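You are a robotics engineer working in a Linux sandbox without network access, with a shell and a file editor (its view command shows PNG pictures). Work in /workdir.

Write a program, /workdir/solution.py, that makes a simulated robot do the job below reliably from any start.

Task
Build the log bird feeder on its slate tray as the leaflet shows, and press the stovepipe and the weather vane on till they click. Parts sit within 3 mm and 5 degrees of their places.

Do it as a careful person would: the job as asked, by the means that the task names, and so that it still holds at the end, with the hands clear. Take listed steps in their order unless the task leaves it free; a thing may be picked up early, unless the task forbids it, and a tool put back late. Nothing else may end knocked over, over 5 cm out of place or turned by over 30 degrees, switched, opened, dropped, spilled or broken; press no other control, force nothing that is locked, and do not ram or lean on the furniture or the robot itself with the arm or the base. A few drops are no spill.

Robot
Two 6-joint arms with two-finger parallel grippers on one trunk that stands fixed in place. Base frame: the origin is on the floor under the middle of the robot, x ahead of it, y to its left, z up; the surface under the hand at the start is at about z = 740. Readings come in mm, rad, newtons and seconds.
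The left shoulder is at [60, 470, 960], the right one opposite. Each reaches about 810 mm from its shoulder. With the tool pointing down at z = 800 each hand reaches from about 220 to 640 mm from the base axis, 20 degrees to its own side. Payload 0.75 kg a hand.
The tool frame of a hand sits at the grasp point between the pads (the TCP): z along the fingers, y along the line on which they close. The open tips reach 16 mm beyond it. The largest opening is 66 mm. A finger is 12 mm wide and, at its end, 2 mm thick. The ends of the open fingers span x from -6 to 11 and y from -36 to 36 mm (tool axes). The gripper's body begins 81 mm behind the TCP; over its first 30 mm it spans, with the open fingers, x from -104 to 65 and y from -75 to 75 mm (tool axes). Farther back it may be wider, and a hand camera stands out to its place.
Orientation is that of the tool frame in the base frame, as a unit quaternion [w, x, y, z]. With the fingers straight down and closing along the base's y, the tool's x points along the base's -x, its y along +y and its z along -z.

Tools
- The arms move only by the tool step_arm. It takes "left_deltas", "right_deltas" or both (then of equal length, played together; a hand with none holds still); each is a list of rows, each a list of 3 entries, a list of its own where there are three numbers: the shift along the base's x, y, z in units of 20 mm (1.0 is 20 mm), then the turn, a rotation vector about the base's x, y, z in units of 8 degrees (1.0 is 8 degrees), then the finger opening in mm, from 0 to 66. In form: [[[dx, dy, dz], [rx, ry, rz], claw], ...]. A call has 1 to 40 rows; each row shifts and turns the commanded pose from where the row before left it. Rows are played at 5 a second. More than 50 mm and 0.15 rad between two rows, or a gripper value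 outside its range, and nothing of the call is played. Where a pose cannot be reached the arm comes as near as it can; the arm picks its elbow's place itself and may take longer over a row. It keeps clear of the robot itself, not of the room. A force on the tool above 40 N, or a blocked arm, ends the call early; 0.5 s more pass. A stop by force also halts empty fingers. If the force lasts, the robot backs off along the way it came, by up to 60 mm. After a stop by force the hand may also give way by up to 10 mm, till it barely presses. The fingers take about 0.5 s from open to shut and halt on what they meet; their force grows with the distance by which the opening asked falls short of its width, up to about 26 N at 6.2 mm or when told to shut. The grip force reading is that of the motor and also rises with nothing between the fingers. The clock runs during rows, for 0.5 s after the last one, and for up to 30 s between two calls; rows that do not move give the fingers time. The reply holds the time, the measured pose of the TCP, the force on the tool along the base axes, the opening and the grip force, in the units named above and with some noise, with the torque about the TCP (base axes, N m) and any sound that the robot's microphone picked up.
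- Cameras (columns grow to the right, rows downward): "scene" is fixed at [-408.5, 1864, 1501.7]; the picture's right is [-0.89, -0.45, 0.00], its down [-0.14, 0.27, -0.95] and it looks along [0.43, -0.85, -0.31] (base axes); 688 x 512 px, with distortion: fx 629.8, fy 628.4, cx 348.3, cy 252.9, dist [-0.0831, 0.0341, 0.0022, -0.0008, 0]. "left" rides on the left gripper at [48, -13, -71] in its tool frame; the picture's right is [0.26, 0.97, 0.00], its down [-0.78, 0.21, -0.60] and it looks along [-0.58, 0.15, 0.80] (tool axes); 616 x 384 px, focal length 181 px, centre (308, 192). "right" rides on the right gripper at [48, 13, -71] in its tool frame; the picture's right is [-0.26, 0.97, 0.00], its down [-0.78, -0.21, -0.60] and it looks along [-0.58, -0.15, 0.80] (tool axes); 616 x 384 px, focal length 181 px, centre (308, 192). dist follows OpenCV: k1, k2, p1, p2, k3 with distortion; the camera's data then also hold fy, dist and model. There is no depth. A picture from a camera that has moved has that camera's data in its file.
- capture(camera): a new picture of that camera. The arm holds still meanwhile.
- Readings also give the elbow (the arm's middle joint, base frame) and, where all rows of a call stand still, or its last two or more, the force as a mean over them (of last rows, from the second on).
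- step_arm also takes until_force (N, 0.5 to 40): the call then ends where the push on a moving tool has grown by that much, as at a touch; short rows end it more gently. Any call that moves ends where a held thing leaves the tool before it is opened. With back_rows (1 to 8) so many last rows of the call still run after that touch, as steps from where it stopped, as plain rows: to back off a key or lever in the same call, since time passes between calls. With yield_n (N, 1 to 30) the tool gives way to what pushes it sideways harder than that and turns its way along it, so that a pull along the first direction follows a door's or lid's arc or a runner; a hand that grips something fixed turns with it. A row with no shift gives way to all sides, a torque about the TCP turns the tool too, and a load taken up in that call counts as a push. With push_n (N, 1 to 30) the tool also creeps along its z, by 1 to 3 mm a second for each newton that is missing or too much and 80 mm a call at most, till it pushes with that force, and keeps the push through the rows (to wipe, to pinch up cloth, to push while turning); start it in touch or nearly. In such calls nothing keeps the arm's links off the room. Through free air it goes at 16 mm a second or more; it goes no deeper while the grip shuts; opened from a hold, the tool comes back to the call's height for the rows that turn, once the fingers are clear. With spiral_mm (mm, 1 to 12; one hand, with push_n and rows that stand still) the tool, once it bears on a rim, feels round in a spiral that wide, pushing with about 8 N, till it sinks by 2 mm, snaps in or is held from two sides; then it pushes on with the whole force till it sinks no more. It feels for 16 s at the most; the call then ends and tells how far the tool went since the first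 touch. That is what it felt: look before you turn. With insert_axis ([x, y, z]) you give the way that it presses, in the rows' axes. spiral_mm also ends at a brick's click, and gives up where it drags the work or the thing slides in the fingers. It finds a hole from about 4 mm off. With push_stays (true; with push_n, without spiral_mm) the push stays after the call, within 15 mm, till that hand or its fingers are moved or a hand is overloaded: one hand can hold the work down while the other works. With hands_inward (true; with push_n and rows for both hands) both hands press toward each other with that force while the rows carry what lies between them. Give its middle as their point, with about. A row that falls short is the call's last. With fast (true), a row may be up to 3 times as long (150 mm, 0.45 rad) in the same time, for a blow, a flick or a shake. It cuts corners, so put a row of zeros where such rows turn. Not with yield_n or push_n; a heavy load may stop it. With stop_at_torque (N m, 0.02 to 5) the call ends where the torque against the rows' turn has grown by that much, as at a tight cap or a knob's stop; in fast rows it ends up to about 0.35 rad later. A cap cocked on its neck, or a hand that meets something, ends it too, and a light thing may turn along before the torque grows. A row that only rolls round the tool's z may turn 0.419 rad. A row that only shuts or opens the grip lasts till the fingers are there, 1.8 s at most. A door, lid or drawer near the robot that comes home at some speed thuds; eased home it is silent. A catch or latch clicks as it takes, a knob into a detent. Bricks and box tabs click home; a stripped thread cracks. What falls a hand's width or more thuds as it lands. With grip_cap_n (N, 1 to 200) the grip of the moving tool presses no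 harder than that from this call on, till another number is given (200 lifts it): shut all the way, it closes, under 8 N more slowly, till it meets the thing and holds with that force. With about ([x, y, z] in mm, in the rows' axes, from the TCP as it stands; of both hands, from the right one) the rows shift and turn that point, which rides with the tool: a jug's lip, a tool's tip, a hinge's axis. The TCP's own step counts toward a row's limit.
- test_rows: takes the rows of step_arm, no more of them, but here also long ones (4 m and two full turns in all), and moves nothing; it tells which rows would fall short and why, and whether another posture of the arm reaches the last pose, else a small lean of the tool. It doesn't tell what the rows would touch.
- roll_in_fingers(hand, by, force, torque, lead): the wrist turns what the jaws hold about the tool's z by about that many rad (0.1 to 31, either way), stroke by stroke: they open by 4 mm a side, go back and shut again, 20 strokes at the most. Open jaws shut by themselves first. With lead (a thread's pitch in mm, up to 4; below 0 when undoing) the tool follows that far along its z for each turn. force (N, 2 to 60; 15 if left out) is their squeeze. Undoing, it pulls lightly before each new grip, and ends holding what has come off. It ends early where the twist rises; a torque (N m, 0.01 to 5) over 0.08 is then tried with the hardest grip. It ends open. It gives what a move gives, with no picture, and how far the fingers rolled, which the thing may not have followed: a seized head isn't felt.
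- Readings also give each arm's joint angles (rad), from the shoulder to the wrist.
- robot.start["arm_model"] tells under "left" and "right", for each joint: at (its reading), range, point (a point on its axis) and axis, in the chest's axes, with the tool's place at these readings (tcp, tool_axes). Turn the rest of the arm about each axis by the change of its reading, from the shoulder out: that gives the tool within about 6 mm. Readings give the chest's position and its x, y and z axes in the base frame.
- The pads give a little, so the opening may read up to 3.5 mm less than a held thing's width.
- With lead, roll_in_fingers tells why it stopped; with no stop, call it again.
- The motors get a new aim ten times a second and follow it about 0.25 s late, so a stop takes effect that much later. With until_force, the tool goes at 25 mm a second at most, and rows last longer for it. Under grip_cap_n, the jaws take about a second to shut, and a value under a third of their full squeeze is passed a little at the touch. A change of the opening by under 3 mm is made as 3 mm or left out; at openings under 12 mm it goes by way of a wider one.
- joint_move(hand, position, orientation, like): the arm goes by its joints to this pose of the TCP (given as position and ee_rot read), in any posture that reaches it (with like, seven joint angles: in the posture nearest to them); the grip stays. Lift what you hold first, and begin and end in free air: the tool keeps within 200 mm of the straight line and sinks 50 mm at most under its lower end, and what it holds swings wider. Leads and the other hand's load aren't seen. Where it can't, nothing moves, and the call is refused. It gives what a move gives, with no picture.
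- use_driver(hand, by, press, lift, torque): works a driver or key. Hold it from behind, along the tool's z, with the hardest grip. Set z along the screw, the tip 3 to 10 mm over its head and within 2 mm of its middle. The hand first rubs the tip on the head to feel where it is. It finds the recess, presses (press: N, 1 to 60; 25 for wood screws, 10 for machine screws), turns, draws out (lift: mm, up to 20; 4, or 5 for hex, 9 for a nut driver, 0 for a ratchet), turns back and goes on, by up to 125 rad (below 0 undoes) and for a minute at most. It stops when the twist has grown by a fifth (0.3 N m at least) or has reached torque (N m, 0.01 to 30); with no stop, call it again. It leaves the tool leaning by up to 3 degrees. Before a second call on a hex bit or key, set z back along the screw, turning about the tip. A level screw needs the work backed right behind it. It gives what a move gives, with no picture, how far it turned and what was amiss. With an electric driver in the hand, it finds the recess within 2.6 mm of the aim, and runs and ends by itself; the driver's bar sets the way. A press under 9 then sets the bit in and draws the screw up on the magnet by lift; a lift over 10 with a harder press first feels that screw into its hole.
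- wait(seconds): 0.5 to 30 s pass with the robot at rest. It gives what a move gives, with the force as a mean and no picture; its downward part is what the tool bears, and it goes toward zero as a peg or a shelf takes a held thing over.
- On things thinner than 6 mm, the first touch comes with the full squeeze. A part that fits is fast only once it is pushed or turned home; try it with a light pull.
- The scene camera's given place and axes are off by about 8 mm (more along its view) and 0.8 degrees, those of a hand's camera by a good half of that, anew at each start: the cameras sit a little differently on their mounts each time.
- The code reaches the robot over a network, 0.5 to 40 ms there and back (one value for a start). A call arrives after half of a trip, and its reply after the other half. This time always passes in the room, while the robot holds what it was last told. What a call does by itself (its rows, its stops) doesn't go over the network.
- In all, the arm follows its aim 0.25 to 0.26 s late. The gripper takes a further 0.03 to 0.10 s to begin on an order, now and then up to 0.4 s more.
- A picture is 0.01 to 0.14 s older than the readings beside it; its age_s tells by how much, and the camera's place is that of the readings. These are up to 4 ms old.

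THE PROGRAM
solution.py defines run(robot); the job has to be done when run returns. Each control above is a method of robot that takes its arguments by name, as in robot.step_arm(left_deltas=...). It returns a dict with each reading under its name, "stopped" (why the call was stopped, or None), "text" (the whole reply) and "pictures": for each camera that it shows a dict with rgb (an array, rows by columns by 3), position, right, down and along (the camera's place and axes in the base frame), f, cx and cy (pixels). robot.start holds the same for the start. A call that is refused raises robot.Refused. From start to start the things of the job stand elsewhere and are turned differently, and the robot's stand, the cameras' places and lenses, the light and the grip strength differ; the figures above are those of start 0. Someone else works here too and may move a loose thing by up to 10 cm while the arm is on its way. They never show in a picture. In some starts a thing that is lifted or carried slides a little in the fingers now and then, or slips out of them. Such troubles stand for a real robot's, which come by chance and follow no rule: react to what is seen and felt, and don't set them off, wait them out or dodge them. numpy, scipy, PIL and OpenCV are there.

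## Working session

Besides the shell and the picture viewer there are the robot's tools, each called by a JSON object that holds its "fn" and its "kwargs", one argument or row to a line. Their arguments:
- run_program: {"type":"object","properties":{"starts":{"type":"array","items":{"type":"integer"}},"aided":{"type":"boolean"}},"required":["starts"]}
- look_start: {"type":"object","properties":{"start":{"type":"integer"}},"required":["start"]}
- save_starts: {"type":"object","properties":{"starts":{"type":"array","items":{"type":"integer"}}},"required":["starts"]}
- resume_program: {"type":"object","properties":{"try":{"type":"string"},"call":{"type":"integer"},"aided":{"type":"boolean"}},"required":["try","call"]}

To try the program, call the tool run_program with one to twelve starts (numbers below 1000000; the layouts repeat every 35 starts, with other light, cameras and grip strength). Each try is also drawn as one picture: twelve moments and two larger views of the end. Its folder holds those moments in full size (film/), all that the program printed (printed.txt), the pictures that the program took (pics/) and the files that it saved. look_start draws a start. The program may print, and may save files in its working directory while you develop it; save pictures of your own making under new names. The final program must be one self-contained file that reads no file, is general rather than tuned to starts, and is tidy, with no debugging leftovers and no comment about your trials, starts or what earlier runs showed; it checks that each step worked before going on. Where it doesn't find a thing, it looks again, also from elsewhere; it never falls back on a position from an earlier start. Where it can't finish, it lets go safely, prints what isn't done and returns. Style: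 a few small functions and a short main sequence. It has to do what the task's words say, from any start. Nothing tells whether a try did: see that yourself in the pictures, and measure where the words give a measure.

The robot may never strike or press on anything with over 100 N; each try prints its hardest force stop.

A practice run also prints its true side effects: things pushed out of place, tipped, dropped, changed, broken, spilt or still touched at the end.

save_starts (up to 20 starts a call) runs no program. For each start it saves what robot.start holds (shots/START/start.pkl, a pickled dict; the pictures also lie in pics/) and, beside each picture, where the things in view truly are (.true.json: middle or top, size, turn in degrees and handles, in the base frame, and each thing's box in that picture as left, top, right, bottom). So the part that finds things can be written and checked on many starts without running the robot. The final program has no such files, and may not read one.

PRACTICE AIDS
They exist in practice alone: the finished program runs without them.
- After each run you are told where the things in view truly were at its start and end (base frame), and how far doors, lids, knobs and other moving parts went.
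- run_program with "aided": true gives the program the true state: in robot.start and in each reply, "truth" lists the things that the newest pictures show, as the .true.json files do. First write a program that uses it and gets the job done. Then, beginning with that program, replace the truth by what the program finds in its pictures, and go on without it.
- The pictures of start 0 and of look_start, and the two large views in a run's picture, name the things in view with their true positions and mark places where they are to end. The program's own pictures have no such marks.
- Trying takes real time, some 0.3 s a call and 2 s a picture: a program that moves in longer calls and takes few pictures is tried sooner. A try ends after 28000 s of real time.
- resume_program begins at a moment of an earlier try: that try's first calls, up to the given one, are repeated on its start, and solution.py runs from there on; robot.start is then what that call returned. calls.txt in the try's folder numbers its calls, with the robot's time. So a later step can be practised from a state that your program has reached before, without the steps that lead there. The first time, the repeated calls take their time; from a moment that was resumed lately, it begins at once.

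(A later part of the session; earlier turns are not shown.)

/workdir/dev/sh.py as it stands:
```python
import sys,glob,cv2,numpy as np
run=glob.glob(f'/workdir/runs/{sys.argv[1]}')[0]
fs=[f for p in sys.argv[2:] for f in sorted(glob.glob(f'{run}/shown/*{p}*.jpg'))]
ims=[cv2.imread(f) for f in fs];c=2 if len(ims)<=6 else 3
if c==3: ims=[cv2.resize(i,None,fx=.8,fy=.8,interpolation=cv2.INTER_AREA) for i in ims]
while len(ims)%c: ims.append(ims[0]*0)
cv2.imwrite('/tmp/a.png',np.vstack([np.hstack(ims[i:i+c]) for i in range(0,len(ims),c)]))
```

{"fn": "run_program", "kwargs": {
  "starts": [4,6,8,9]
}}

```text
start 4: the program ran to its end; ended at 1019 s after 458 calls; force stops 0; side effects: none; picture: runs/035_start4/film.png
truly, at the start (base frame, mm): birch perch middle [333.0, -139.0, 746.0], turned -70.0 degrees; birch perch middle [296.0, -256.0, 746.0], turned -179.0 degrees; long log middle [244.0, 298.0, 752.0], turned -89.0 degrees; long log middle [309.0, 321.0, 752.0], turned -99.0 degrees; short log middle [243.0, 123.0, 752.0], turned -78.0 degrees; short log middle [561.0, 424.0, 752.0], turned -150.0 degrees; long log middle [390.0, 332.0, 752.0], turned -82.0 degrees; long log middle [454.0, 318.0, 752.0], turned -92.0 degrees; short log middle [329.0, 45.0, 752.0], turned 79.0 degrees; short log middle [383.0, 184.0, 752.0], turned -96.0 degrees; long log middle [543.0, 284.0, 752.0], turned -85.0 degrees; long log middle [618.0, 123.0, 752.0], turned -63.0 degrees; short log middle [458.0, 154.0, 752.0], turned -111.0 degrees; short log middle [729.0, 235.0, 752.0], turned -16.0 degrees; red gable middle [421.0, -277.0, 789.0], turned -119.0 degrees; green gable middle [587.0, -143.0, 789.0], turned -93.0 degrees
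truly, at the end (base frame, mm): 
FAILURE the short log would not go into its place

start 6: the program ran to its end; ended at 1659 s after 748 calls; force stops 35, the hardest at 56 N; side effects: feeder roof is still touched; picture: runs/035_start6/film.png
truly, at the start (base frame, mm): birch perch middle [302.0, -62.0, 746.0], turned 12.0 degrees; birch perch middle [229.0, 266.0, 746.0], turned -92.0 degrees; long log middle [237.0, 441.0, 752.0], turned -84.0 degrees; long log middle [305.0, 437.0, 752.0], turned -110.0 degrees; short log middle [279.0, 80.0, 752.0], turned 161.0 degrees; short log middle [296.0, 292.0, 752.0], turned -64.0 degrees; long log middle [378.0, 432.0, 752.0], turned -85.0 degrees; long log middle [448.0, 443.0, 752.0], turned -87.0 degrees; short log middle [382.0, 279.0, 752.0], turned -88.0 degrees; short log middle [432.0, 276.0, 752.0], turned -98.0 degrees; long log middle [602.0, 323.0, 752.0], turned -90.0 degrees; long log middle [558.0, 526.0, 752.0], turned 147.0 degrees; short log middle [581.0, 151.0, 752.0], turned 106.0 degrees; short log middle [541.0, 342.0, 752.0], turned 70.0 degrees; red gable middle [476.0, -164.0, 789.0], turned -89.0 degrees; green gable middle [582.0, -50.0, 789.0], turned -88.0 degrees
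truly, at the end (base frame, mm): birch perch middle [478.0, -40.0, 776.0], turned -177.0 degrees; birch perch middle [469.0, 145.0, 776.0], turned -177.0 degrees; long log middle [439.0, 52.0, 813.0], turned 93.0 degrees; long log middle [508.0, 55.0, 813.0], turned -87.0 degrees; short log middle [471.0, 97.0, 801.0], turned 3.0 degrees; short log middle [476.0, 8.0, 801.0], turned -177.0 degrees; long log middle [509.0, 54.0, 766.0], turned 93.0 degrees; long log middle [439.0, 52.0, 766.0], turned -87.0 degrees; short log middle [472.0, 98.0, 778.0], turned -177.0 degrees; short log middle [476.0, 7.0, 778.0], turned 2.0 degrees; long log middle [439.0, 50.0, 789.0], turned -87.0 degrees; long log middle [509.0, 54.0, 789.0], turned 92.0 degrees; short log middle [476.0, 9.0, 825.0], turned -177.0 degrees; short log middle [580.0, 35.0, 766.0], turned 178.0 degrees; red gable middle [476.0, -164.0, 789.0], turned -89.0 degrees; green gable middle [581.0, -50.0, 789.0], turned -88.0 degrees
FAILURE the short log would not go into its place

start 8: the program ran to its end; ended at 1380 s after 661 calls; force stops 0; side effects: none; picture: runs/035_start8/film.png
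truly, at the start (base frame, mm): birch perch middle [282.0, -121.0, 746.0], turned -113.0 degrees; birch perch middle [306.0, 150.0, 746.0], turned 7.0 degrees; long log middle [260.0, 449.0, 752.0], turned -89.0 degrees; long log middle [334.0, 469.0, 752.0], turned -89.0 degrees; short log middle [239.0, 285.0, 752.0], turned -86.0 degrees; short log middle [291.0, 273.0, 752.0], turned -100.0 degrees; long log middle [384.0, 415.0, 752.0], turned -89.0 degrees; long log middle [438.0, 448.0, 752.0], turned 96.0 degrees; short log middle [408.0, 253.0, 752.0], turned -74.0 degrees; short log middle [471.0, 232.0, 752.0], turned 89.0 degrees; long log middle [519.0, 428.0, 752.0], turned -93.0 degrees; long log middle [694.0, 412.0, 752.0], turned 83.0 degrees; short log middle [591.0, 102.0, 752.0], turned 80.0 degrees; short log middle [579.0, 210.0, 752.0], turned 178.0 degrees; red gable middle [446.0, -207.0, 789.0], turned -88.0 degrees; green gable middle [509.0, -154.0, 789.0], turned -88.0 degrees
truly, at the end (base frame, mm): birch perch middle [455.0, -44.0, 776.0], turned 180.0 degrees; birch perch middle [457.0, 142.0, 776.0], turned 0.0 degrees; long log middle [492.0, 49.0, 813.0], turned 90.0 degrees; long log middle [422.0, 49.0, 789.0], turned 90.0 degrees; short log middle [456.0, 4.0, 825.0], turned 0.0 degrees; short log middle [456.0, 4.0, 801.0], turned 180.0 degrees; long log middle [491.0, 49.0, 789.0], turned 90.0 degrees; long log middle [492.0, 49.0, 766.0], turned 90.0 degrees; short log middle [457.0, 94.0, 801.0], turned 180.0 degrees; short log middle [457.0, 94.0, 778.0], turned 0.0 degrees; long log middle [421.0, 49.0, 766.0], turned -91.0 degrees; long log middle [422.0, 49.0, 813.0], turned -90.0 degrees; short log middle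 [457.0, 94.0, 825.0], turned 180.0 degrees; short log middle [456.0, 4.0, 778.0], turned 180.0 degrees; red gable middle [421.0, 49.0, 875.0], turned 90.0 degrees; shingled roof middle [457.0, 49.0, 882.0], turned -90.0 degrees

start 9: the program ran to its end; ended at 1035 s after 475 calls; force stops 10, the hardest at 57 N; side effects: none; picture: runs/035_start9/film.png
truly, at the start (base frame, mm): birch perch middle [273.0, -122.0, 746.0], turned -100.0 degrees; birch perch middle [317.0, -159.0, 746.0], turned -88.0 degrees; long log middle [257.0, 261.0, 752.0], turned 73.0 degrees; long log middle [327.0, 307.0, 752.0], turned -86.0 degrees; short log middle [253.0, 114.0, 752.0], turned -98.0 degrees; short log middle [392.0, 133.0, 752.0], turned -89.0 degrees; long log middle [385.0, 282.0, 752.0], turned -79.0 degrees; long log middle [448.0, 248.0, 752.0], turned -87.0 degrees; short log middle [300.0, 1.0, 752.0], turned -21.0 degrees; short log middle [433.0, 106.0, 752.0], turned -89.0 degrees; long log middle [559.0, 192.0, 752.0], turned -173.0 degrees; long log middle [640.0, 370.0, 752.0], turned -125.0 degrees; short log middle [543.0, 80.0, 752.0], turned -64.0 degrees; short log middle [614.0, -73.0, 752.0], turned -91.0 degrees; red gable middle [507.0, -318.0, 789.0], turned -102.0 degrees; green gable middle [605.0, -301.0, 789.0], turned -88.0 degrees
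truly, at the end (base frame, mm): birch perch middle [372.0, -54.0, 776.0], turned -91.0 degrees; birch perch middle [187.0, -49.0, 774.0], turned 88.0 degrees; long log middle [269.0, -191.0, 752.0], turned -78.0 degrees; short log middle [392.0, 133.0, 752.0], turned -89.0 degrees; long log middle [264.0, -103.0, 766.0], turned -2.0 degrees; long log middle [280.0, -17.0, 765.0], turned -2.0 degrees; short log middle [214.0, 80.0, 752.0], turned 48.0 degrees; short log middle [433.0, 106.0, 752.0], turned -89.0 degrees; long log middle [559.0, 192.0, 752.0], turned -173.0 degrees; long log middle [640.0, 370.0, 752.0], turned -125.0 degrees; short log middle [543.0, 80.0, 752.0], turned -64.0 degrees; short log middle [614.0, -73.0, 752.0], turned -91.0 degrees; red gable middle [507.0, -318.0, 789.0], turned -102.0 degrees; green gable middle [605.0, -301.0, 789.0], turned -88.0 degrees; shingled roof middle [314.0, -350.0, 773.0], turned -64.0 degrees; stovepipe middle [514.0, -497.0, 751.0], turned -39.0 degrees
FAILURE the long log would not go into its place
```

```bash
cd /workdir; cat > dev/g.sh <<'E'
#!/bin/bash
# g.sh run [from-pattern] [n]: condensed log
grep "STEP\|SETBACK\|DROP\|stage \|FAIL\|END\|lost\|refound\|final\|stopped\|dragged\|  start\|look \|inspect\|perch \[\|search" /workdir/runs/$1/dbg.txt | awk -v p="${2:-STEP 0}" '$0~p{f=1} f' | cut -c1-150 | head -${3:-70}
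E
chmod +x dev/g.sh; dev/g.sh 035_start4 "STEP 0" 110 | grep -v "look 1\|inspect [01].[89]\|inspect 1"
```

```text
STEP 0 perch call 65 t 135 cpu 25
  start perch [335.6 -138.1 746.7] right cost 0.0 grasp 0.0 direct
    look 0.79 [-2.8 -1.9 -1.0 -0.0 0.2 -0.3]
  DROP perch [457.2 -143.6 812.5]
  SETBACK injected drop
   search perch 1 ((0.91 (461.00 -139.00)) (0.54 (488.00 -142.00)))
  start perch [460.8 -139.5 761.0] right cost 4.1 grasp 2.0 direct
    look 0.78 [-1.2 -3.9 20.3 -11.0 -2.4 -1.3]
  SETBACK the perch has moved
  start perch [459.4 -143.4 781.3] right cost 1.2 grasp 0.0 direct
    look 0.68 [-1.1 -0.1 1.1 0.1 -0.3 1.2]
    perch [2.8 2.8]
STEP 1 perch call 104 t 206 cpu 30
  start perch [298.0 -255.0 746.0] right cost 4.1 grasp 0.1 staged
    look 0.74 [2.5 -0.7 0.1 0.0 -0.3 0.2]
  stage [289.1 32.4 746.0] -98.86
  DROP perch [319.8 -61.2 798.9]
  SETBACK injected drop
   search perch 1 ((0.79 (334.00 -50.00)) (0.46 (574.00 14.00)))
  start perch [334.4 -50.5 745.1] left cost 0.3 grasp 0.1 direct
    look 0.80 [0.6 -0.5 -0.1 -0.0 -0.2 -0.1]
    perch [1.5 1.8]
STEP 2 long log call 138 t 265 cpu 36
  start long log [463.2 317.7 751.3] left cost 7.1 grasp 2.3 direct
STEP 3 long log call 158 t 301 cpu 39
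  start long log [399.6 332.0 751.6] left cost 5.0 grasp 0.7 direct
  stage [459.5 320.6 751.8] 111.17
  start long log [460.0 321.2 751.8] left cost 5.0 grasp 0.7 direct
  stage [459.5 320.6 751.8] 111.17
  start long log [459.5 318.7 751.8] left cost 5.0 grasp 0.7 direct
STEP 4 short log call 200 t 375 cpu 46
  start short log [334.9 44.9 751.2] right cost 0.5 grasp 0.1 direct
    look 0.00 [-0.1 -0.0 -0.0 -0.0 -0.0 0.0]
    lost short log [334.9 44.9 751.2]
  SETBACK the short log is not where it was
   search short log 1 ((1.02 (304.00 112.00)) (0.47 (529.00 258.00)))
  start short log [303.9 112.4 752.3] right cost 1.5 grasp 0.2 direct
STEP 5 short log call 229 t 447 cpu 54
  start short log [392.1 183.9 751.2] left cost 1.3 grasp 0.2 direct
STEP 6 long log call 250 t 503 cpu 56
  start long log [318.2 322.4 751.5] left cost 3.2 grasp 0.7 direct
STEP 7 long log call 271 t 554 cpu 59
  start long log [623.4 120.2 752.3] left cost 2.4 grasp 0.4 direct
STEP 8 short log call 296 t 612 cpu 63
  start short log [251.3 122.7 750.3] right cost 3.8 grasp 0.2 direct
  SETBACK the short log has moved
  start short log [249.0 122.7 752.5] right cost 5.3 grasp 1.1 direct
  SETBACK the short log has moved
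  start short log [249.3 122.6 752.7] right cost 5.3 grasp 1.1 direct
  SETBACK the short log has moved
  start short log [249.4 122.9 752.9] right cost 5.2 grasp 1.1 direct
  SETBACK the short log has moved
  start short log [249.2 122.8 752.9] right cost 5.3 grasp 1.1 direct
  SETBACK the short log has moved
  start short log [249.2 122.7 753.0] right cost 5.2 grasp 1.1 direct
  SETBACK the short log has moved
  start short log [249.3 122.8 753.2] right cost 5.1 grasp 1.1 direct
  SETBACK the short log has moved
  start short log [249.3 121.3 752.8] right cost 5.2 grasp 1.1 direct
  SETBACK the short log has moved
  start short log [249.4 121.4 752.8] right cost 5.2 grasp 1.1 direct
  SETBACK the short log has moved
  start short log [249.5 121.4 752.7] right cost 5.2 grasp 1.1 direct
  SETBACK the short log has moved
  start short log [249.2 122.7 752.8] right cost 5.3 grasp 1.1 direct
  SETBACK the short log has moved
  start short log [249.3 122.8 752.8] right cost 5.3 grasp 1.1 direct
  SETBACK the short log has moved
  start short log [249.6 122.8 753.0] right cost 5.2 grasp 1.1 direct
  SETBACK the short log has moved
  start short log [249.3 121.6 752.7] right cost 5.2 grasp 1.1 direct
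  SETBACK the short log has moved
  start short log [249.5 121.3 752.7] right cost 5.1 grasp 1.1 direct
  SETBACK the short log has moved
  start short log [249.3 121.4 752.7] right cost 5.2 grasp 1.1 direct
  SETBACK the short log has moved
  start short log [249.4 121.4 752.7] right cost 5.2 grasp 1.1 direct
  SETBACK the short log has moved
  start short log [249.4 122.7 752.9] right cost 5.2 grasp 1.1 direct
```

```bash
cd /workdir; dev/g.sh 035_start6 "STEP 0" 400 | grep -v "look 1\|inspect [01].[89]\|inspect 1\|  start" | head -120 | cut -c1-140
```

```text
STEP 0 perch call 64 t 144 cpu 29
    look 0.83 [-0.2 -1.3 -1.3 0.0 0.2 -0.1]
    perch [1.8 2.0]
STEP 1 perch call 82 t 186 cpu 31
    look 0.77 [-0.7 2.3 -0.7 0.0 -0.2 0.4]
  DROP perch [250.5 252.9 795.4]
  SETBACK injected drop
   search perch 1 ((0.70 (231.00 256.00)) (0.32 (350.00 32.00)))
    look 0.85 [1.1 0.5 0.1 0.0 -0.2 0.2]
    perch [2.5 2.2]
STEP 2 long log call 114 t 236 cpu 35
STEP 3 long log call 133 t 271 cpu 37
STEP 4 short log call 156 t 309 cpu 39
  DROP short log [490.8 64.3 890.7]
  SETBACK injected drop
   search short log 1 ((0.66 (538.00 16.00)) (0.57 (490.00 52.00)))
    inspect 0.76 [-0.5 2.4 22.7 1.1 4.0 -1.7]
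  SETBACK the short log does not sit in its place
STEP 5 short log call 220 t 462 cpu 52
STEP 6 long log call 243 t 515 cpu 56
STEP 7 long log call 265 t 569 cpu 61
STEP 8 short log call 284 t 620 cpu 65
STEP 9 short log call 303 t 666 cpu 70
STEP 10 long log call 324 t 724 cpu 75
STEP 11 long log call 343 t 777 cpu 80
STEP 12 short log call 368 t 862 cpu 86
STEP 13 short log call 389 t 918 cpu 92
    lost short log [537.6 15.7 754.0]
  SETBACK no short log can be reached
   search short log 1 ((0.20 (488.00 90.00)))
   search short log 1 ((0.59 (433.00 75.00)) (0.52 (496.00 61.00)))
    look 0.22 [-4.3 5.9 -7.0 2.4 -5.8 2.0]
    refound short log [568.9 29.9 759.5] 0.76
  SETBACK the short log is not where it was
    lost short log [568.9 29.9 759.5]
  SETBACK no short log can be reached
   search short log 1 ((0.65 (566.00 25.00)) (0.44 (495.00 68.00)))
    lost short log [566.0 25.0 752.2]
  SETBACK no short log can be reached
   search short log 1 ((0.43 (499.00 69.00)) (0.22 (506.00 131.00)))
   search short log 1 ((0.49 (496.00 63.00)) (0.36 (484.00 114.00)))
   search short log 14 ((0.45 (520.00 113.00)) (0.44 (418.00 13.00)))
   search short log 14 ((0.36 (568.00 43.00)) (0.41 (521.00 30.00)))
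   search short log 14 ((0.33 (207.00 -337.00)) (0.31 (198.00 -116.00)))
    look 0.02 [-1.1 1.5 -1.3 -0.0 -0.4 -0.4]
    lost short log [206.6 -337.0 754.0]
  SETBACK the short log is not where it was
   search short log 1 ((0.48 (297.00 -185.00)) (0.25 (362.00 -179.00)))
   search short log 1 ((0.42 (196.00 -441.00)))
   search short log 14 ((0.28 (578.00 32.00)) (0.34 (422.00 122.00)))
   search short log 14 ((0.59 (307.00 -185.00)) (0.44 (520.00 31.00)))
    look 0.52 [-0.6 1.4 -8.9 -8.5 -1.9 0.1]
  stage [285.7 -10.7 751.8] -49.29
      [574] stopped=stopped in row 12 (right hand): the force on the tool passed its limit at 43 N (the readings are from after the stop); t
  SETBACK stopped in row 12 (right hand): the force on the tool passed its limit at 43 N (the readings are from after the stop); the command
  stage [276.5 32.3 751.8] 61.21
      [579] stopped=stopped in row 12 (right hand): the force on the tool passed its limit at 44 N (the readings are from after the stop); t
  SETBACK stopped in row 12 (right hand): the force on the tool passed its limit at 44 N (the readings are from after the stop); the command
  stage [292.1 -10.8 751.8] 61.90
      [584] stopped=stopped in row 9 (right hand): the force on the tool passed its limit at 49 N (the readings are from after the stop); th
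  SETBACK stopped in row 9 (right hand): the force on the tool passed its limit at 49 N (the readings are from after the stop); the commande
  stage [310.0 17.5 751.8] 50.97
      [589] stopped=stopped in row 10 (right hand): the force on the tool passed its limit at 40 N (the readings are from after the stop); t
  SETBACK stopped in row 10 (right hand): the force on the tool passed its limit at 40 N (the readings are from after the stop); the command
  stage [310.0 4.2 751.8] -152.85
      [594] stopped=stopped in row 10 (right hand): the force on the tool passed its limit at 51 N (the readings are from after the stop); t
  SETBACK stopped in row 10 (right hand): the force on the tool passed its limit at 51 N (the readings are from after the stop); the command
  stage [310.9 -18.7 751.8] 88.47
      [599] stopped=stopped in row 9 (right hand): the force on the tool passed its limit at 49 N (the readings are from after the stop); th
  SETBACK stopped in row 9 (right hand): the force on the tool passed its limit at 49 N (the readings are from after the stop); the commande
  stage [273.9 -25.7 751.8] -0.48
      [604] stopped=stopped in row 8 (right hand): the force on the tool passed its limit at 45 N (the readings are from after the stop); th
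  SETBACK stopped in row 8 (right hand): the force on the tool passed its limit at 45 N (the readings are from after the stop); the commande
  stage [273.7 28.4 751.8] -69.53
      [609] stopped=stopped in row 10 (right hand): the force on the tool passed its limit at 48 N (the readings are from after the stop); t
  SETBACK stopped in row 10 (right hand): the force on the tool passed its limit at 48 N (the readings are from after the stop); the command
  stage [304.9 -2.3 751.8] 87.40
      [614] stopped=stopped in row 10 (right hand): the force on the tool passed its limit at 46 N (the readings are from after the stop); t
  SETBACK stopped in row 10 (right hand): the force on the tool passed its limit at 46 N (the readings are from after the stop); the command
  stage [295.6 13.0 751.8] 104.88
      [619] stopped=stopped in row 11 (right hand): the force on the tool passed its limit at 40 N (the readings are from after the stop); t
  SETBACK stopped in row 11 (right hand): the force on the tool passed its limit at 40 N (the readings are from after the stop); the command
  stage [286.8 -21.4 751.8] 70.60
      [624] stopped=stopped in row 8 (right hand): the force on the tool passed its limit at 47 N (the readings are from after the stop); th
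  SETBACK stopped in row 8 (right hand): the force on the tool passed its limit at 47 N (the readings are from after the stop); the commande
  stage [278.4 3.0 751.8] 118.94
      [629] stopped=stopped in row 10 (right hand): the force on the tool passed its limit at 51 N (the readings are from after the stop); t
  SETBACK stopped in row 10 (right hand): the force on the tool passed its limit at 51 N (the readings are from after the stop); the command
  stage [302.5 -7.7 751.8] 102.24
      [634] stopped=stopped in row 11 (right hand): the force on the tool passed its limit at 42 N (the readings are from after the stop); t
  SETBACK stopped in row 11 (right hand): the force on the tool passed its limit at 42 N (the readings are from after the stop); the command
  stage [286.6 -17.7 751.8] 88.84
      [639] stopped=stopped in row 12 (right hand): the force on the tool passed its limit at 51 N (the readings are from after the stop); t
  SETBACK stopped in row 12 (right hand): the force on the tool passed its limit at 51 N (the readings are from after the stop); the command
  stage [284.4 14.3 751.8] 53.91
      [644] stopped=stopped in row 12 (right hand): the force on the tool passed its limit at 45 N (the readings are from after the stop); t
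  SETBACK stopped in row 12 (right hand): the force on the tool passed its limit at 45 N (the readings are from after the stop); the command
  stage [294.9 -12.5 751.8] 91.74
      [649] stopped=stopped in row 10 (right hand): the force on the tool passed its limit at 48 N (the readings are from after the stop); t
  SETBACK stopped in row 10 (right hand): the force on the tool passed its limit at 48 N (the readings are from after the stop); the command
  stage [277.3 13.7 751.8] 108.90
      [654] stopped=stopped in row 11 (right hand): the force on the tool passed its limit at 40 N (the readings are from after the stop); t
  SETBACK stopped in row 11 (right hand): the force on the tool passed its limit at 40 N (the readings are from after the stop); the command
  stage [282.3 -20.0 751.8] 111.24
      [659] stopped=stopped in row 11 (right hand): the force on the tool passed its limit at 40 N (the readings are from after the stop); t
  SETBACK stopped in row 11 (right hand): the force on the tool passed its limit at 40 N (the readings are from after the stop); the command
  stage [293.2 34.6 751.8] 73.34
      [664] stopped=stopped in row 13 (right hand): the force on the tool passed its limit at 41 N (the readings are from after the stop); t
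  SETBACK stopped in row 13 (right hand): the force on the tool passed its limit at 41 N (the readings are from after the stop); the command
  stage [300.4 15.6 751.8] 30.45
      [669] stopped=stopped in row 12 (right hand): the force on the tool passed its limit at 44 N (the readings are from after the stop); t
  SETBACK stopped in row 12 (right hand): the force on the tool passed its limit at 44 N (the readings are from after the stop); the command
  stage [287.0 49.9 751.8] 52.32
      [674] stopped=stopped in row 12 (right hand): the force on the tool passed its limit at 40 N (the readings are from after the stop); t
  SETBACK stopped in row 12 (right hand): the force on the tool passed its limit at 40 N (the readings are from after the stop); the command
  stage [309.3 38.9 751.8] 56.94
      [679] stopped=stopped in row 13 (right hand): the force on the tool passed its limit at 42 N (the readings are from after the stop); t
  SETBACK stopped in row 13 (right hand): the force on the tool passed its limit at 42 N (the readings are from after the stop); the command
  stage [311.9 13.5 751.8] -31.07
      [684] stopped=stopped in row 10 (right hand): the force on the tool passed its limit at 40 N (the readings are from after the stop); t
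```

```bash
cd /workdir; grep -l "left the tool" runs/*/dbg.txt; for r in 033_start36 033_start45; do grep -v settle runs/$r/dbg.txt | grep -B7 -A3 "\] stopped=.*left the tool" | cut -c1-170; echo; done; grep -c "  load" runs/03[3-5]*/dbg.txt | tr '\n' ' '
```

```text
runs/033_start36/dbg.txt
runs/033_start45/dbg.txt
    nudged -1 left [0.7 1.6 -2.2 0.1 0.2 0.2]
    sight 0.91 [1.0 0.7 -0.9 -0.3 -0.3 -0.3]
    perch [2.0 2.2]
STEP 2 long log call 156 t 372 cpu 45
  start long log [428.0 353.3 751.7] left cost 7.2 grasp 2.3 direct
    look 0.92 [1.8 0.7 0.4 0.0 0.2 -0.1]
    gap 22.60 [0.4 0.3 0.9 -0.1 0.2 0.2]
      [161] stopped=stopped in row 6 (left hand): the held thing left the tool; the commanded pose is now the measured one
  SETBACK stopped in row 6 (left hand): the held thing left the tool; the commanded pose is now the measured one
   search long log 1 ((0.50 (409.00 351.00)))
   search long log 1 ((0.51 (409.00 351.00)))
--
    sight 0.83 [0.4 0.0 -0.4 0.1 -0.2 -0.2]
    inspect 0.88 [0.2 0.5 -0.8 -0.3 0.4 -0.1]
STEP 3 long log call 190 t 427 cpu 53
  start long log [356.9 369.5 751.6] left cost 5.1 grasp 0.9 direct
    look 0.93 [0.8 0.3 0.7 0.0 -0.3 0.1]
    gap 22.40 [0.0 0.5 1.2 -0.3 0.1 -0.0]
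    load 0.85 [-0.1 0.5 0.3 0.0 0.0 0.1]
      [198] stopped=stopped in row 7 (left hand): the held thing left the tool; the commanded pose is now the measured one
  SETBACK stopped in row 7 (left hand): the held thing left the tool; the commanded pose is now the measured one
   search long log 1 ((0.93 (388.00 315.00)))
  start long log [315.1 415.1 751.4] left cost 5.0 grasp 0.7 direct

      lower [-0.4 -1.1 1.1 0.0 -0.1 -0.1]
    sight 0.89 [0.3 -0.4 -0.8 0.3 0.1 0.1]
    inspect 0.88 [-0.0 0.1 0.6 0.6 -0.1 0.3]
STEP 11 long log call 373 t 818 cpu 78
  start long log [767.4 283.0 752.2] left cost 18.8 grasp 11.1 staged
    look 0.83 [-0.9 2.6 0.8 -0.1 0.1 -0.3]
    gap 21.90 [-2.5 -7.0 -2.4 1.4 -0.4 -0.2]
      [381] stopped=stopped in row 3 (left hand): the held thing left the tool; the commanded pose is now the measured one
  SETBACK stopped in row 3 (left hand): the held thing left the tool; the commanded pose is now the measured one
   search long log 1 ((0.48 (796.00 284.00)))
   search long log 1 ((0.91 (784.00 272.00)))

runs/033_start36/dbg.txt:63 runs/033_start40/dbg.txt:35 runs/033_start45/dbg.txt:51 runs/033_start46/dbg.txt:94 runs/033_start63/dbg.txt:97 runs/033_start68/dbg.txt:92 runs/034_start1/dbg.txt:0 runs/034_start10/dbg.txt:0 runs/034_start20/dbg.txt:0 runs/034_start26/dbg.txt:0 runs/035_start4/dbg.txt:36 runs/035_start6/dbg.txt:95 runs/035_start8/dbg.txt:98 runs/035_start9/dbg.txt:58 
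```

```bash
cd /workdir; dev/g.sh 035_start9 "STEP 0" 400 | grep -v "look 1\|inspect [01].[89]\|inspect 1\|  start\|SETBACK stopped" | head -70 | cut -c1-140; echo; dev/g.sh 035_start8 "STEP 0" 400 | grep -v "look 1\|inspect [01].[89]\|inspect 1\|  start\|SETBACK stopped\|STEP" | head -70 | cut -c1-140
```

```text
STEP 0 perch call 65 t 136 cpu 26
    look 0.85 [-0.7 -0.4 -0.8 0.0 0.2 0.2]
  DROP perch [369.6 -159.8 869.7]
  SETBACK injected drop
   search perch 1 ((0.75 (322.00 -146.00)) (0.45 (559.00 -276.00)))
    look 0.84 [-0.2 -0.5 -0.7 0.0 -0.1 0.1]
    perch [2.2 2.0]
STEP 1 perch call 100 t 191 cpu 31
    look 0.62 [-0.7 -1.6 -0.5 -0.0 0.4 -0.1]
    perch [2.0 2.2]
STEP 2 long log call 119 t 224 cpu 32
    look 0.95 [1.9 -0.0 -0.6 0.0 0.1 -0.2]
  stage [297.2 -67.5 751.8] 145.94
STEP 3 long log call 151 t 281 cpu 38
    look 0.97 [1.9 0.1 0.5 -0.0 0.1 0.1]
  DROP long log [428.6 -93.6 869.3]
  SETBACK injected drop
   search long log 1 ((0.85 (415.00 -91.00)) (0.22 (306.00 -2.00)))
  stage [292.1 -70.6 751.8] -28.89
    look 0.98 [-2.1 2.3 -0.7 0.1 0.1 -0.1]
  stage [589.2 -474.5 751.8] -51.51
    look 0.99 [0.6 1.0 0.8 -0.1 -0.4 0.2]
  stage [589.2 -474.5 751.8] -51.51
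  stage [589.2 -474.5 751.8] -51.51
    look 0.98 [-1.3 0.7 0.6 -0.1 -0.2 0.1]
  SETBACK the long log does not sit in its place
    look 0.83 [-0.2 -1.2 0.7 0.5 -0.0 -0.9]
  SETBACK the long log does not sit in its place
    look 0.83 [-0.1 -1.5 1.6 0.2 -0.0 -0.8]
  SETBACK the long log does not sit in its place
    look 0.81 [-0.4 -1.6 0.9 0.3 0.0 -0.5]
    inspect 0.78 [1.2 -0.5 19.0 0.1 0.9 -0.6]
  SETBACK the long log does not sit in its place
    look 0.88 [-0.5 -1.4 0.7 0.6 -0.0 -0.2]
    inspect 0.76 [1.2 -0.9 18.0 -0.4 1.3 -0.8]
  SETBACK the long log does not sit in its place
    look 0.78 [-0.2 -1.5 1.1 0.8 0.1 -0.8]
  SETBACK the long log does not sit in its place
    look 0.86 [-0.1 -1.3 1.1 0.9 0.1 -1.1]
  stage [294.4 -158.8 751.8] -174.70
      [383] stopped=stopped in row 6 (right hand): the force on the tool passed its limit at 40 N (the readings are from after the stop); th
  stage [451.0 -439.1 751.8] -175.64
      [386] stopped=stopped in row 5 (right hand): the force on the tool passed its limit at 40 N (the readings are from after the stop); th
  stage [314.9 -147.6 751.8] 73.28
      [389] stopped=stopped in row 5 (right hand): the force on the tool passed its limit at 40 N (the readings are from after the stop); th
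  stage [302.9 -150.0 751.8] 79.58
      [394] stopped=stopped in row 9 (right hand): the force on the tool passed its limit at 40 N (the readings are from after the stop); th
  stage [280.7 -43.7 751.8] 159.26
      [399] stopped=stopped in row 14 (right hand): the force on the tool passed its limit at 46 N (the readings are from after the stop); t
  stage [275.8 -172.5 751.8] 114.29
      [404] stopped=stopped in row 12 (right hand): the force on the tool passed its limit at 57 N (the readings are from after the stop); t
  stage [582.3 -437.7 751.8] -49.26
    look 0.56 [-0.0 3.2 0.2 45.0 0.1 0.6]
  SETBACK the long log has moved
    look 0.48 [-1.1 -0.5 0.2 -44.9 -0.2 0.0]
  SETBACK the long log has moved
    look 0.56 [-2.0 -0.1 0.7 -0.0 0.1 0.0]
  stage [294.4 -158.8 751.8] -32.96
      [434] stopped=stopped in row 12 (right hand): the force on the tool passed its limit at 40 N (the readings are from after the stop); t
  stage [289.3 -124.0 751.8] -130.12
      [439] stopped=stopped in row 8 (right hand): the force on the tool passed its limit at 50 N (the readings are from after the stop); th
  stage [289.6 -79.4 751.8] -177.66
      [444] stopped=stopped in row 6 (right hand): the force on the tool passed its limit at 40 N (the readings are from after the stop); th
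  stage [298.5 -76.7 751.8] 179.77
      [449] stopped=stopped in row 8 (right hand): the force on the tool passed its limit at 50 N (the readings are from after the stop); th
  stage [283.0 -172.6 751.8] -79.33
    look 0.93 [0.4 0.7 23.1 1.8 20.9 0.1]
  SETBACK the long log has moved
FAILURE the long log would not go into its place

    look 0.83 [-1.4 1.6 -0.5 0.0 -0.0 0.1]
    perch [0.8 1.0]
    look 0.78 [0.0 1.6 -0.9 -0.0 -0.0 0.4]
  DROP perch [309.6 144.9 805.2]
  SETBACK injected drop
   search perch 1 ((0.69 (313.00 128.00)) (0.26 (450.00 210.00)))
    look 0.77 [-0.1 0.2 -0.8 0.0 -0.0 -0.4]
    perch [2.2 1.8]
    look 0.87 [-1.1 0.5 -0.4 -0.0 0.1 -0.0]
    look 0.78 [0.2 -2.3 -2.3 0.2 -0.1 0.1]
  DROP green gable [513.0 -138.2 853.3]
  SETBACK injected drop
   search green gable 1 ((0.73 (536.00 -136.00)))
    look 0.65 [0.6 -0.9 -0.4 -0.3 -0.2 -0.3]
  stage [288.7 -5.7 752.9] -177.30
    look 0.94 [-0.4 -2.5 -0.8 -0.1 0.3 -0.2]
  stage [357.8 432.4 751.8] -30.82
    look 0.89 [1.6 -1.1 0.6 -0.0 -0.4 -0.4]
    look 0.99 [-0.9 -0.4 1.9 0.2 -0.1 0.1]
    inspect 0.72 [-0.6 0.4 -1.7 0.3 -0.3 -0.2]
    look 0.92 [4.5 -0.8 0.6 1.1 0.1 0.0]
    inspect 0.66 [-0.9 -0.9 -1.4 1.0 -0.5 0.0]
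    look 0.84 [1.4 1.3 2.1 -0.8 0.1 0.1]
  DROP pipe [494.6 41.8 972.7]
  SETBACK injected drop
   search pipe 0 ()
   search pipe 1 ((0.32 (497.00 121.00)) (0.29 (415.00 124.00)))
   search pipe 14 ((0.79 (453.00 -94.00)) (0.70 (476.00 147.00)))
    look 0.78 [2.9 3.1 -0.1 -1.0 0.0 0.1]
    look 0.68 [3.3 2.5 3.4 4.3 -0.0 0.5]
  stage [522.0 -334.7 748.0] 178.85
    look 0.74 [2.4 0.1 -2.4 0.0 -4.9 0.0]
  stage [275.5 -47.0 740.0] 5.76
    look 0.49 [-4.9 0.5 -0.1 -0.1 0.0 0.2]
END call 655 t 1799 cpu 122
  final roof 0.84 [0.1 0.4 0.1 -0.6 -0.4 0.5]
  final pipe 0.76 [-0.1 -0.2 -0.8 0.3 0.3 0.0]
  final vane 0.87 [-0.6 0.1 -0.3 -1.5 0.3 -1.6]
  final roof 0.83 [0.7 -0.1 -0.8 0.7 -0.1 0.3]
  final pipe 0.55 [-0.2 0.4 -1.1 -0.5 -0.1 -0.0]
  final vane 0.79 [0.2 0.1 -0.7 -0.1 0.2 -4.4]
```

```bash
cd /workdir; grep -v "settle\|thread " runs/035_start9/dbg.txt | awk '/STEP 2/{f=1} f' | cut -c1-120 | awk 'NR<=24 || (NR>=52 && NR<=100)'; ls runs/035_start9/shown | grep jpg | tr '\n' ' ' | cut -c1-1500
```

```text
STEP 2 long log call 119 t 224 cpu 32
  start long log [458.2 252.0 752.2] left cost 7.2 grasp 0.1 staged
    look 0.95 [1.9 -0.0 -0.6 0.0 0.1 -0.2]
    gap 22.50 [1.2 -0.0 0.1 -0.1 0.0 0.1]
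    load 0.98 [-0.7 -0.0 0.1 0.1 -0.0 -0.1]
  stage [297.2 -67.5 751.8] 145.94
    load 1.07 [0.1 -0.2 -0.4 -0.5 0.2 0.2]
  start long log [297.2 -68.7 751.8] right cost 3.1 grasp 0.1 direct
    look 1.07 [1.5 -2.0 -0.5 -0.1 0.1 0.1]
    gap 22.50 [0.4 -1.1 1.5 -0.2 0.1 0.0]
    load 1.11 [-0.3 -1.1 -0.3 0.1 -0.0 0.1]
    load 1.12 [0.0 -0.1 0.0 -1.4 0.2 -0.2]
    sight 0.81 [-0.1 0.0 -0.4 -0.5 -0.4 -0.2]
    load 1.09 [-0.1 0.0 -0.1 0.3 0.2 0.1]
    sight 0.83 [0.0 0.6 -0.1 -0.3 -0.2 0.0]
    load 1.04 [-0.0 -0.0 0.1 -0.2 0.4 -0.1]
    sight 0.82 [-0.5 0.4 -0.1 -0.3 -0.3 -0.0]
    threaded [0.4 -0.1 -8.6 -0.0 -0.3 0.2]
      lower [-0.2 -0.6 38.1 0.1 -0.1 0.2]
      lower [0.1 -1.2 12.6 -0.1 -0.2 0.2]
      lower [0.0 -0.0 -5.0 -0.1 -0.2 0.2]
    sight 0.86 [-0.1 -0.6 -0.2 -0.1 -0.0 -0.1]
    inspect 0.89 [0.8 0.2 -0.2 -0.4 0.2 -0.2]
STEP 3 long log call 151 t 281 cpu 38
    load 1.12 [0.0 -0.0 -0.0 0.0 -0.0 0.0]
  start long log [415.1 -91.4 767.3] left cost inf grasp 0.0 direct
  start long log [591.0 -475.8 751.8] right cost 7.3 grasp 2.0 direct
    look 1.01 [-1.0 0.6 0.6 -0.1 -0.2 -0.1]
    gap 22.50 [-0.6 -0.8 1.7 0.3 -0.0 0.1]
    load 1.10 [0.5 1.4 -2.7 12.8 0.1 0.2]
  stage [589.2 -474.5 751.8] -51.51
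    load 1.13 [-0.0 -0.0 -0.0 -0.0 -0.1 -0.0]
  start long log [415.1 -91.4 767.3] left cost inf grasp 0.0 direct
  start long log [590.9 -475.1 751.8] right cost 7.3 grasp 2.0 direct
    look 0.98 [-1.3 0.7 0.6 -0.1 -0.2 0.1]
    gap 24.20 [0.3 -2.0 -1.1 0.5 0.2 -0.2]
    load 1.07 [1.1 -1.5 -0.7 0.5 0.0 -0.0]
    load 1.06 [-0.1 0.2 -0.2 1.0 0.3 0.1]
    sight 0.82 [0.5 0.5 -0.0 -0.0 0.2 0.1]
    load 1.07 [0.0 0.0 0.0 0.0 -0.2 -0.0]
    sight 0.83 [-0.2 0.1 -0.1 0.0 0.3 0.0]
    load 1.03 [-0.1 2.0 -0.7 10.8 0.4 0.2]
    sight 0.78 [0.2 -0.1 -0.1 0.1 0.2 -0.0]
    threaded [1.1 -0.6 -7.8 11.2 -0.2 -0.3]
      lower [0.1 0.3 40.4 -0.1 -0.0 -0.1]
      lower [-0.4 0.2 14.2 -0.0 0.0 0.4]
      lower [0.8 0.1 3.3 0.1 -0.2 -0.0]
      lower [0.9 0.1 3.1 0.1 -0.2 -0.0]
    sight 0.85 [-0.3 0.0 -0.1 -0.1 -0.0 -0.2]
    inspect 0.90 [1.2 -1.0 19.3 -0.1 0.6 -0.3]
    sight 0.87 [-0.9 1.2 -0.1 0.2 -0.1 0.0]
    inspect 0.99 [0.7 -1.3 19.5 -0.5 -0.7 0.8]
  SETBACK the long log does not sit in its place
  start long log [415.1 -91.4 767.3] left cost inf grasp 0.0 direct
  start long log [432.4 -92.8 785.3] right cost 7.3 grasp 2.0 direct
    look 0.83 [-0.2 -1.2 0.7 0.5 -0.0 -0.9]
    gap 24.20 [0.2 -0.9 1.0 0.2 0.2 -0.3]
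    load 0.80 [-1.2 -0.5 0.6 -0.1 0.2 0.4]
    load 1.03 [0.1 1.4 1.4 7.8 0.4 -0.3]
    sight 0.88 [-3.6 -0.7 -0.1 -0.0 0.3 0.6]
    load 1.08 [0.0 0.2 -0.1 1.0 -0.2 -0.0]
    sight 0.93 [-0.0 0.0 -0.1 -0.1 0.1 0.0]
    load 1.04 [-0.0 0.1 -0.1 0.7 -0.1 -0.1]
    sight 0.94 [0.5 0.5 -0.1 -0.1 0.3 -0.1]
    load 0.85 [0.2 0.3 -0.2 1.6 -0.2 0.0]
    sight 0.93 [0.6 0.0 -0.0 -0.1 0.2 0.2]
    threaded [-0.2 -0.7 -10.2 2.4 0.6 -0.2]
      lower [0.1 0.2 33.8 -0.1 0.2 -0.1]
      lower [0.1 -0.0 6.5 -0.3 0.4 0.0]
      lower [0.7 0.2 3.0 -0.2 0.2 -0.1]
      lower [0.7 0.1 2.8 -0.2 0.2 -0.1]
    sight 0.86 [-0.2 -0.9 -0.1 -0.0 -0.0 -0.3]
    inspect 0.84 [1.4 -1.0 18.3 0.4 1.5 -0.7]
0067_pick.jpg 0072_load.jpg 0081_pick.jpg 0087_load.jpg 0089_load.jpg 0089_sight.jpg 0095_sight.jpg 0100_perch.jpg 0100_sight.jpg 0103_pick.jpg 0107_load.jpg 0109_load.jpg 0109_sight.jpg 0114_sight.jpg 0119_perch.jpg 0119_sight.jpg 0121_pick.jpg 0126_load.jpg 0128_load.jpg 0134_pick.jpg 0138_load.jpg 0140_load.jpg 0140_sight.jpg 0142_load.jpg 0142_sight.jpg 0144_load.jpg 0144_sight.jpg 0151_inspect.jpg 0151_sight.jpg 0154_pick.jpg 0158_load.jpg 0169_pick.jpg 0173_load.jpg 0175_load.jpg 0181_pick.jpg 0185_load.jpg 0187_load.jpg 0195_pick.jpg 0201_load.jpg 0203_load.jpg 0208_pick.jpg 0212_load.jpg 0214_load.jpg 0221_pick.jpg 0226_load.jpg 0229_load.jpg 0229_sight.jpg 0231_load.jpg 0231_sight.jpg 0233_load.jpg 0233_sight.jpg 0241_inspect.jpg 0241_sight.jpg 0243_inspect.jpg 0243_sight.jpg 0247_pick.jpg 0251_load.jpg 0253_load.jpg 0253_sight.jpg 0255_load.jpg 0255_sight.jpg 0257_load.jpg 0257_sight.jpg 0261_load.jpg 0261_sight.jpg 0269_inspect.jpg 0269_sight.jpg 0271_inspect.jpg 0271_sight.jpg 0275_pick.jpg 0279_load.jpg 0281_load.jpg 0281_sight.jpg 0283_load.jpg 0283_sight.jpg 0285_load.jpg 0285_sight.jpg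 0293_inspect.jpg 0293_sight.jpg 0295_inspect.jpg 0295_sight.jpg 0299_pick.jpg 0303_load.jpg 0305_load.jpg 0305_sight.jpg 0307_load.jpg 0307_sight.jpg 0309_load.jpg 0309_sight.jpg 0317_inspect.jpg 0317_sight.jpg 0319_inspect.jpg 0319_sight.jpg 0323_pick.jpg 0329_load.jpg 0331_load.jpg 0331_sight.jpg 0333_load.jpg 0333_sight.jpg 0335_load.jpg 0335_sight.jpg 0342_inspect.jpg 0342_s
```

```bash
cd /workdir; for r in 035_start4 035_start6 035_start8 035_start9; do grep "  sight" runs/$r/dbg.txt | awk '{print $2}' | sort -n | head -14 | tr '\n' ' '; echo; done; grep -v "settle\|thread \|lower" runs/035_start9/dbg.txt | awk '/STEP 2/{f=1} f' | grep -B22 -m1 "\[383\]" | cut -c1-120; python dev/sh.py 035_start9 0243_insp 0329_load 037?_pick 038?_load
```

```text
0.79 0.80 0.80 0.81 0.83 0.84 0.84 0.84 0.84 0.85 0.85 0.85 0.85 0.85 
0.69 0.72 0.75 0.76 0.77 0.77 0.77 0.78 0.78 0.78 0.79 0.80 0.80 0.81 
0.00 0.00 0.49 0.51 0.56 0.59 0.59 0.63 0.64 0.64 0.65 0.65 0.66 0.70 
0.78 0.81 0.81 0.81 0.82 0.82 0.82 0.83 0.83 0.85 0.85 0.85 0.85 0.85 
  start long log [429.9 -93.8 783.4] right cost 7.5 grasp 2.0 direct
    look 0.78 [-0.2 -1.5 1.1 0.8 0.1 -0.8]
    gap 24.00 [1.2 -1.6 -1.1 -0.3 0.2 -0.3]
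    load 0.93 [-0.9 0.5 2.3 6.9 -0.2 0.3]
    load 1.12 [0.1 -0.0 0.2 0.1 -0.4 -0.1]
    sight 0.96 [1.3 0.4 0.0 -0.0 0.2 -0.1]
    load 1.13 [-0.0 -0.0 -0.2 -0.3 0.2 0.0]
    sight 0.89 [0.3 -0.1 0.0 -0.0 0.1 0.1]
    load 1.05 [0.2 0.3 0.0 1.4 -1.4 -0.2]
    sight 0.94 [-0.3 0.1 0.0 -0.1 0.0 -0.0]
    threaded [0.5 -0.1 -9.3 1.7 1.1 0.1]
    sight 0.85 [-0.5 -0.7 -0.1 -0.0 -0.0 -0.4]
    inspect 0.91 [1.0 -0.9 17.8 -0.4 1.5 -0.8]
    sight 0.87 [-1.3 0.7 -0.2 0.2 -0.1 -0.2]
    inspect 1.00 [0.6 -1.5 17.4 -0.9 -0.9 1.0]
  SETBACK the long log does not sit in its place
  start long log [415.1 -91.4 767.3] left cost inf grasp 0.0 direct
  start long log [430.0 -93.7 783.2] right cost 7.5 grasp 2.0 direct
    look 0.86 [-0.1 -1.3 1.1 0.9 0.1 -1.1]
    gap 24.00 [-1.8 -0.9 2.9 0.4 -0.0 -0.0]
    load 0.76 [0.2 0.4 -0.5 7.0 -5.8 0.1]
  stage [294.4 -158.8 751.8] -174.70
      [383] stopped=stopped in row 6 (right hand): the force on the tool passed its limit at 40 N (the readings are from
```

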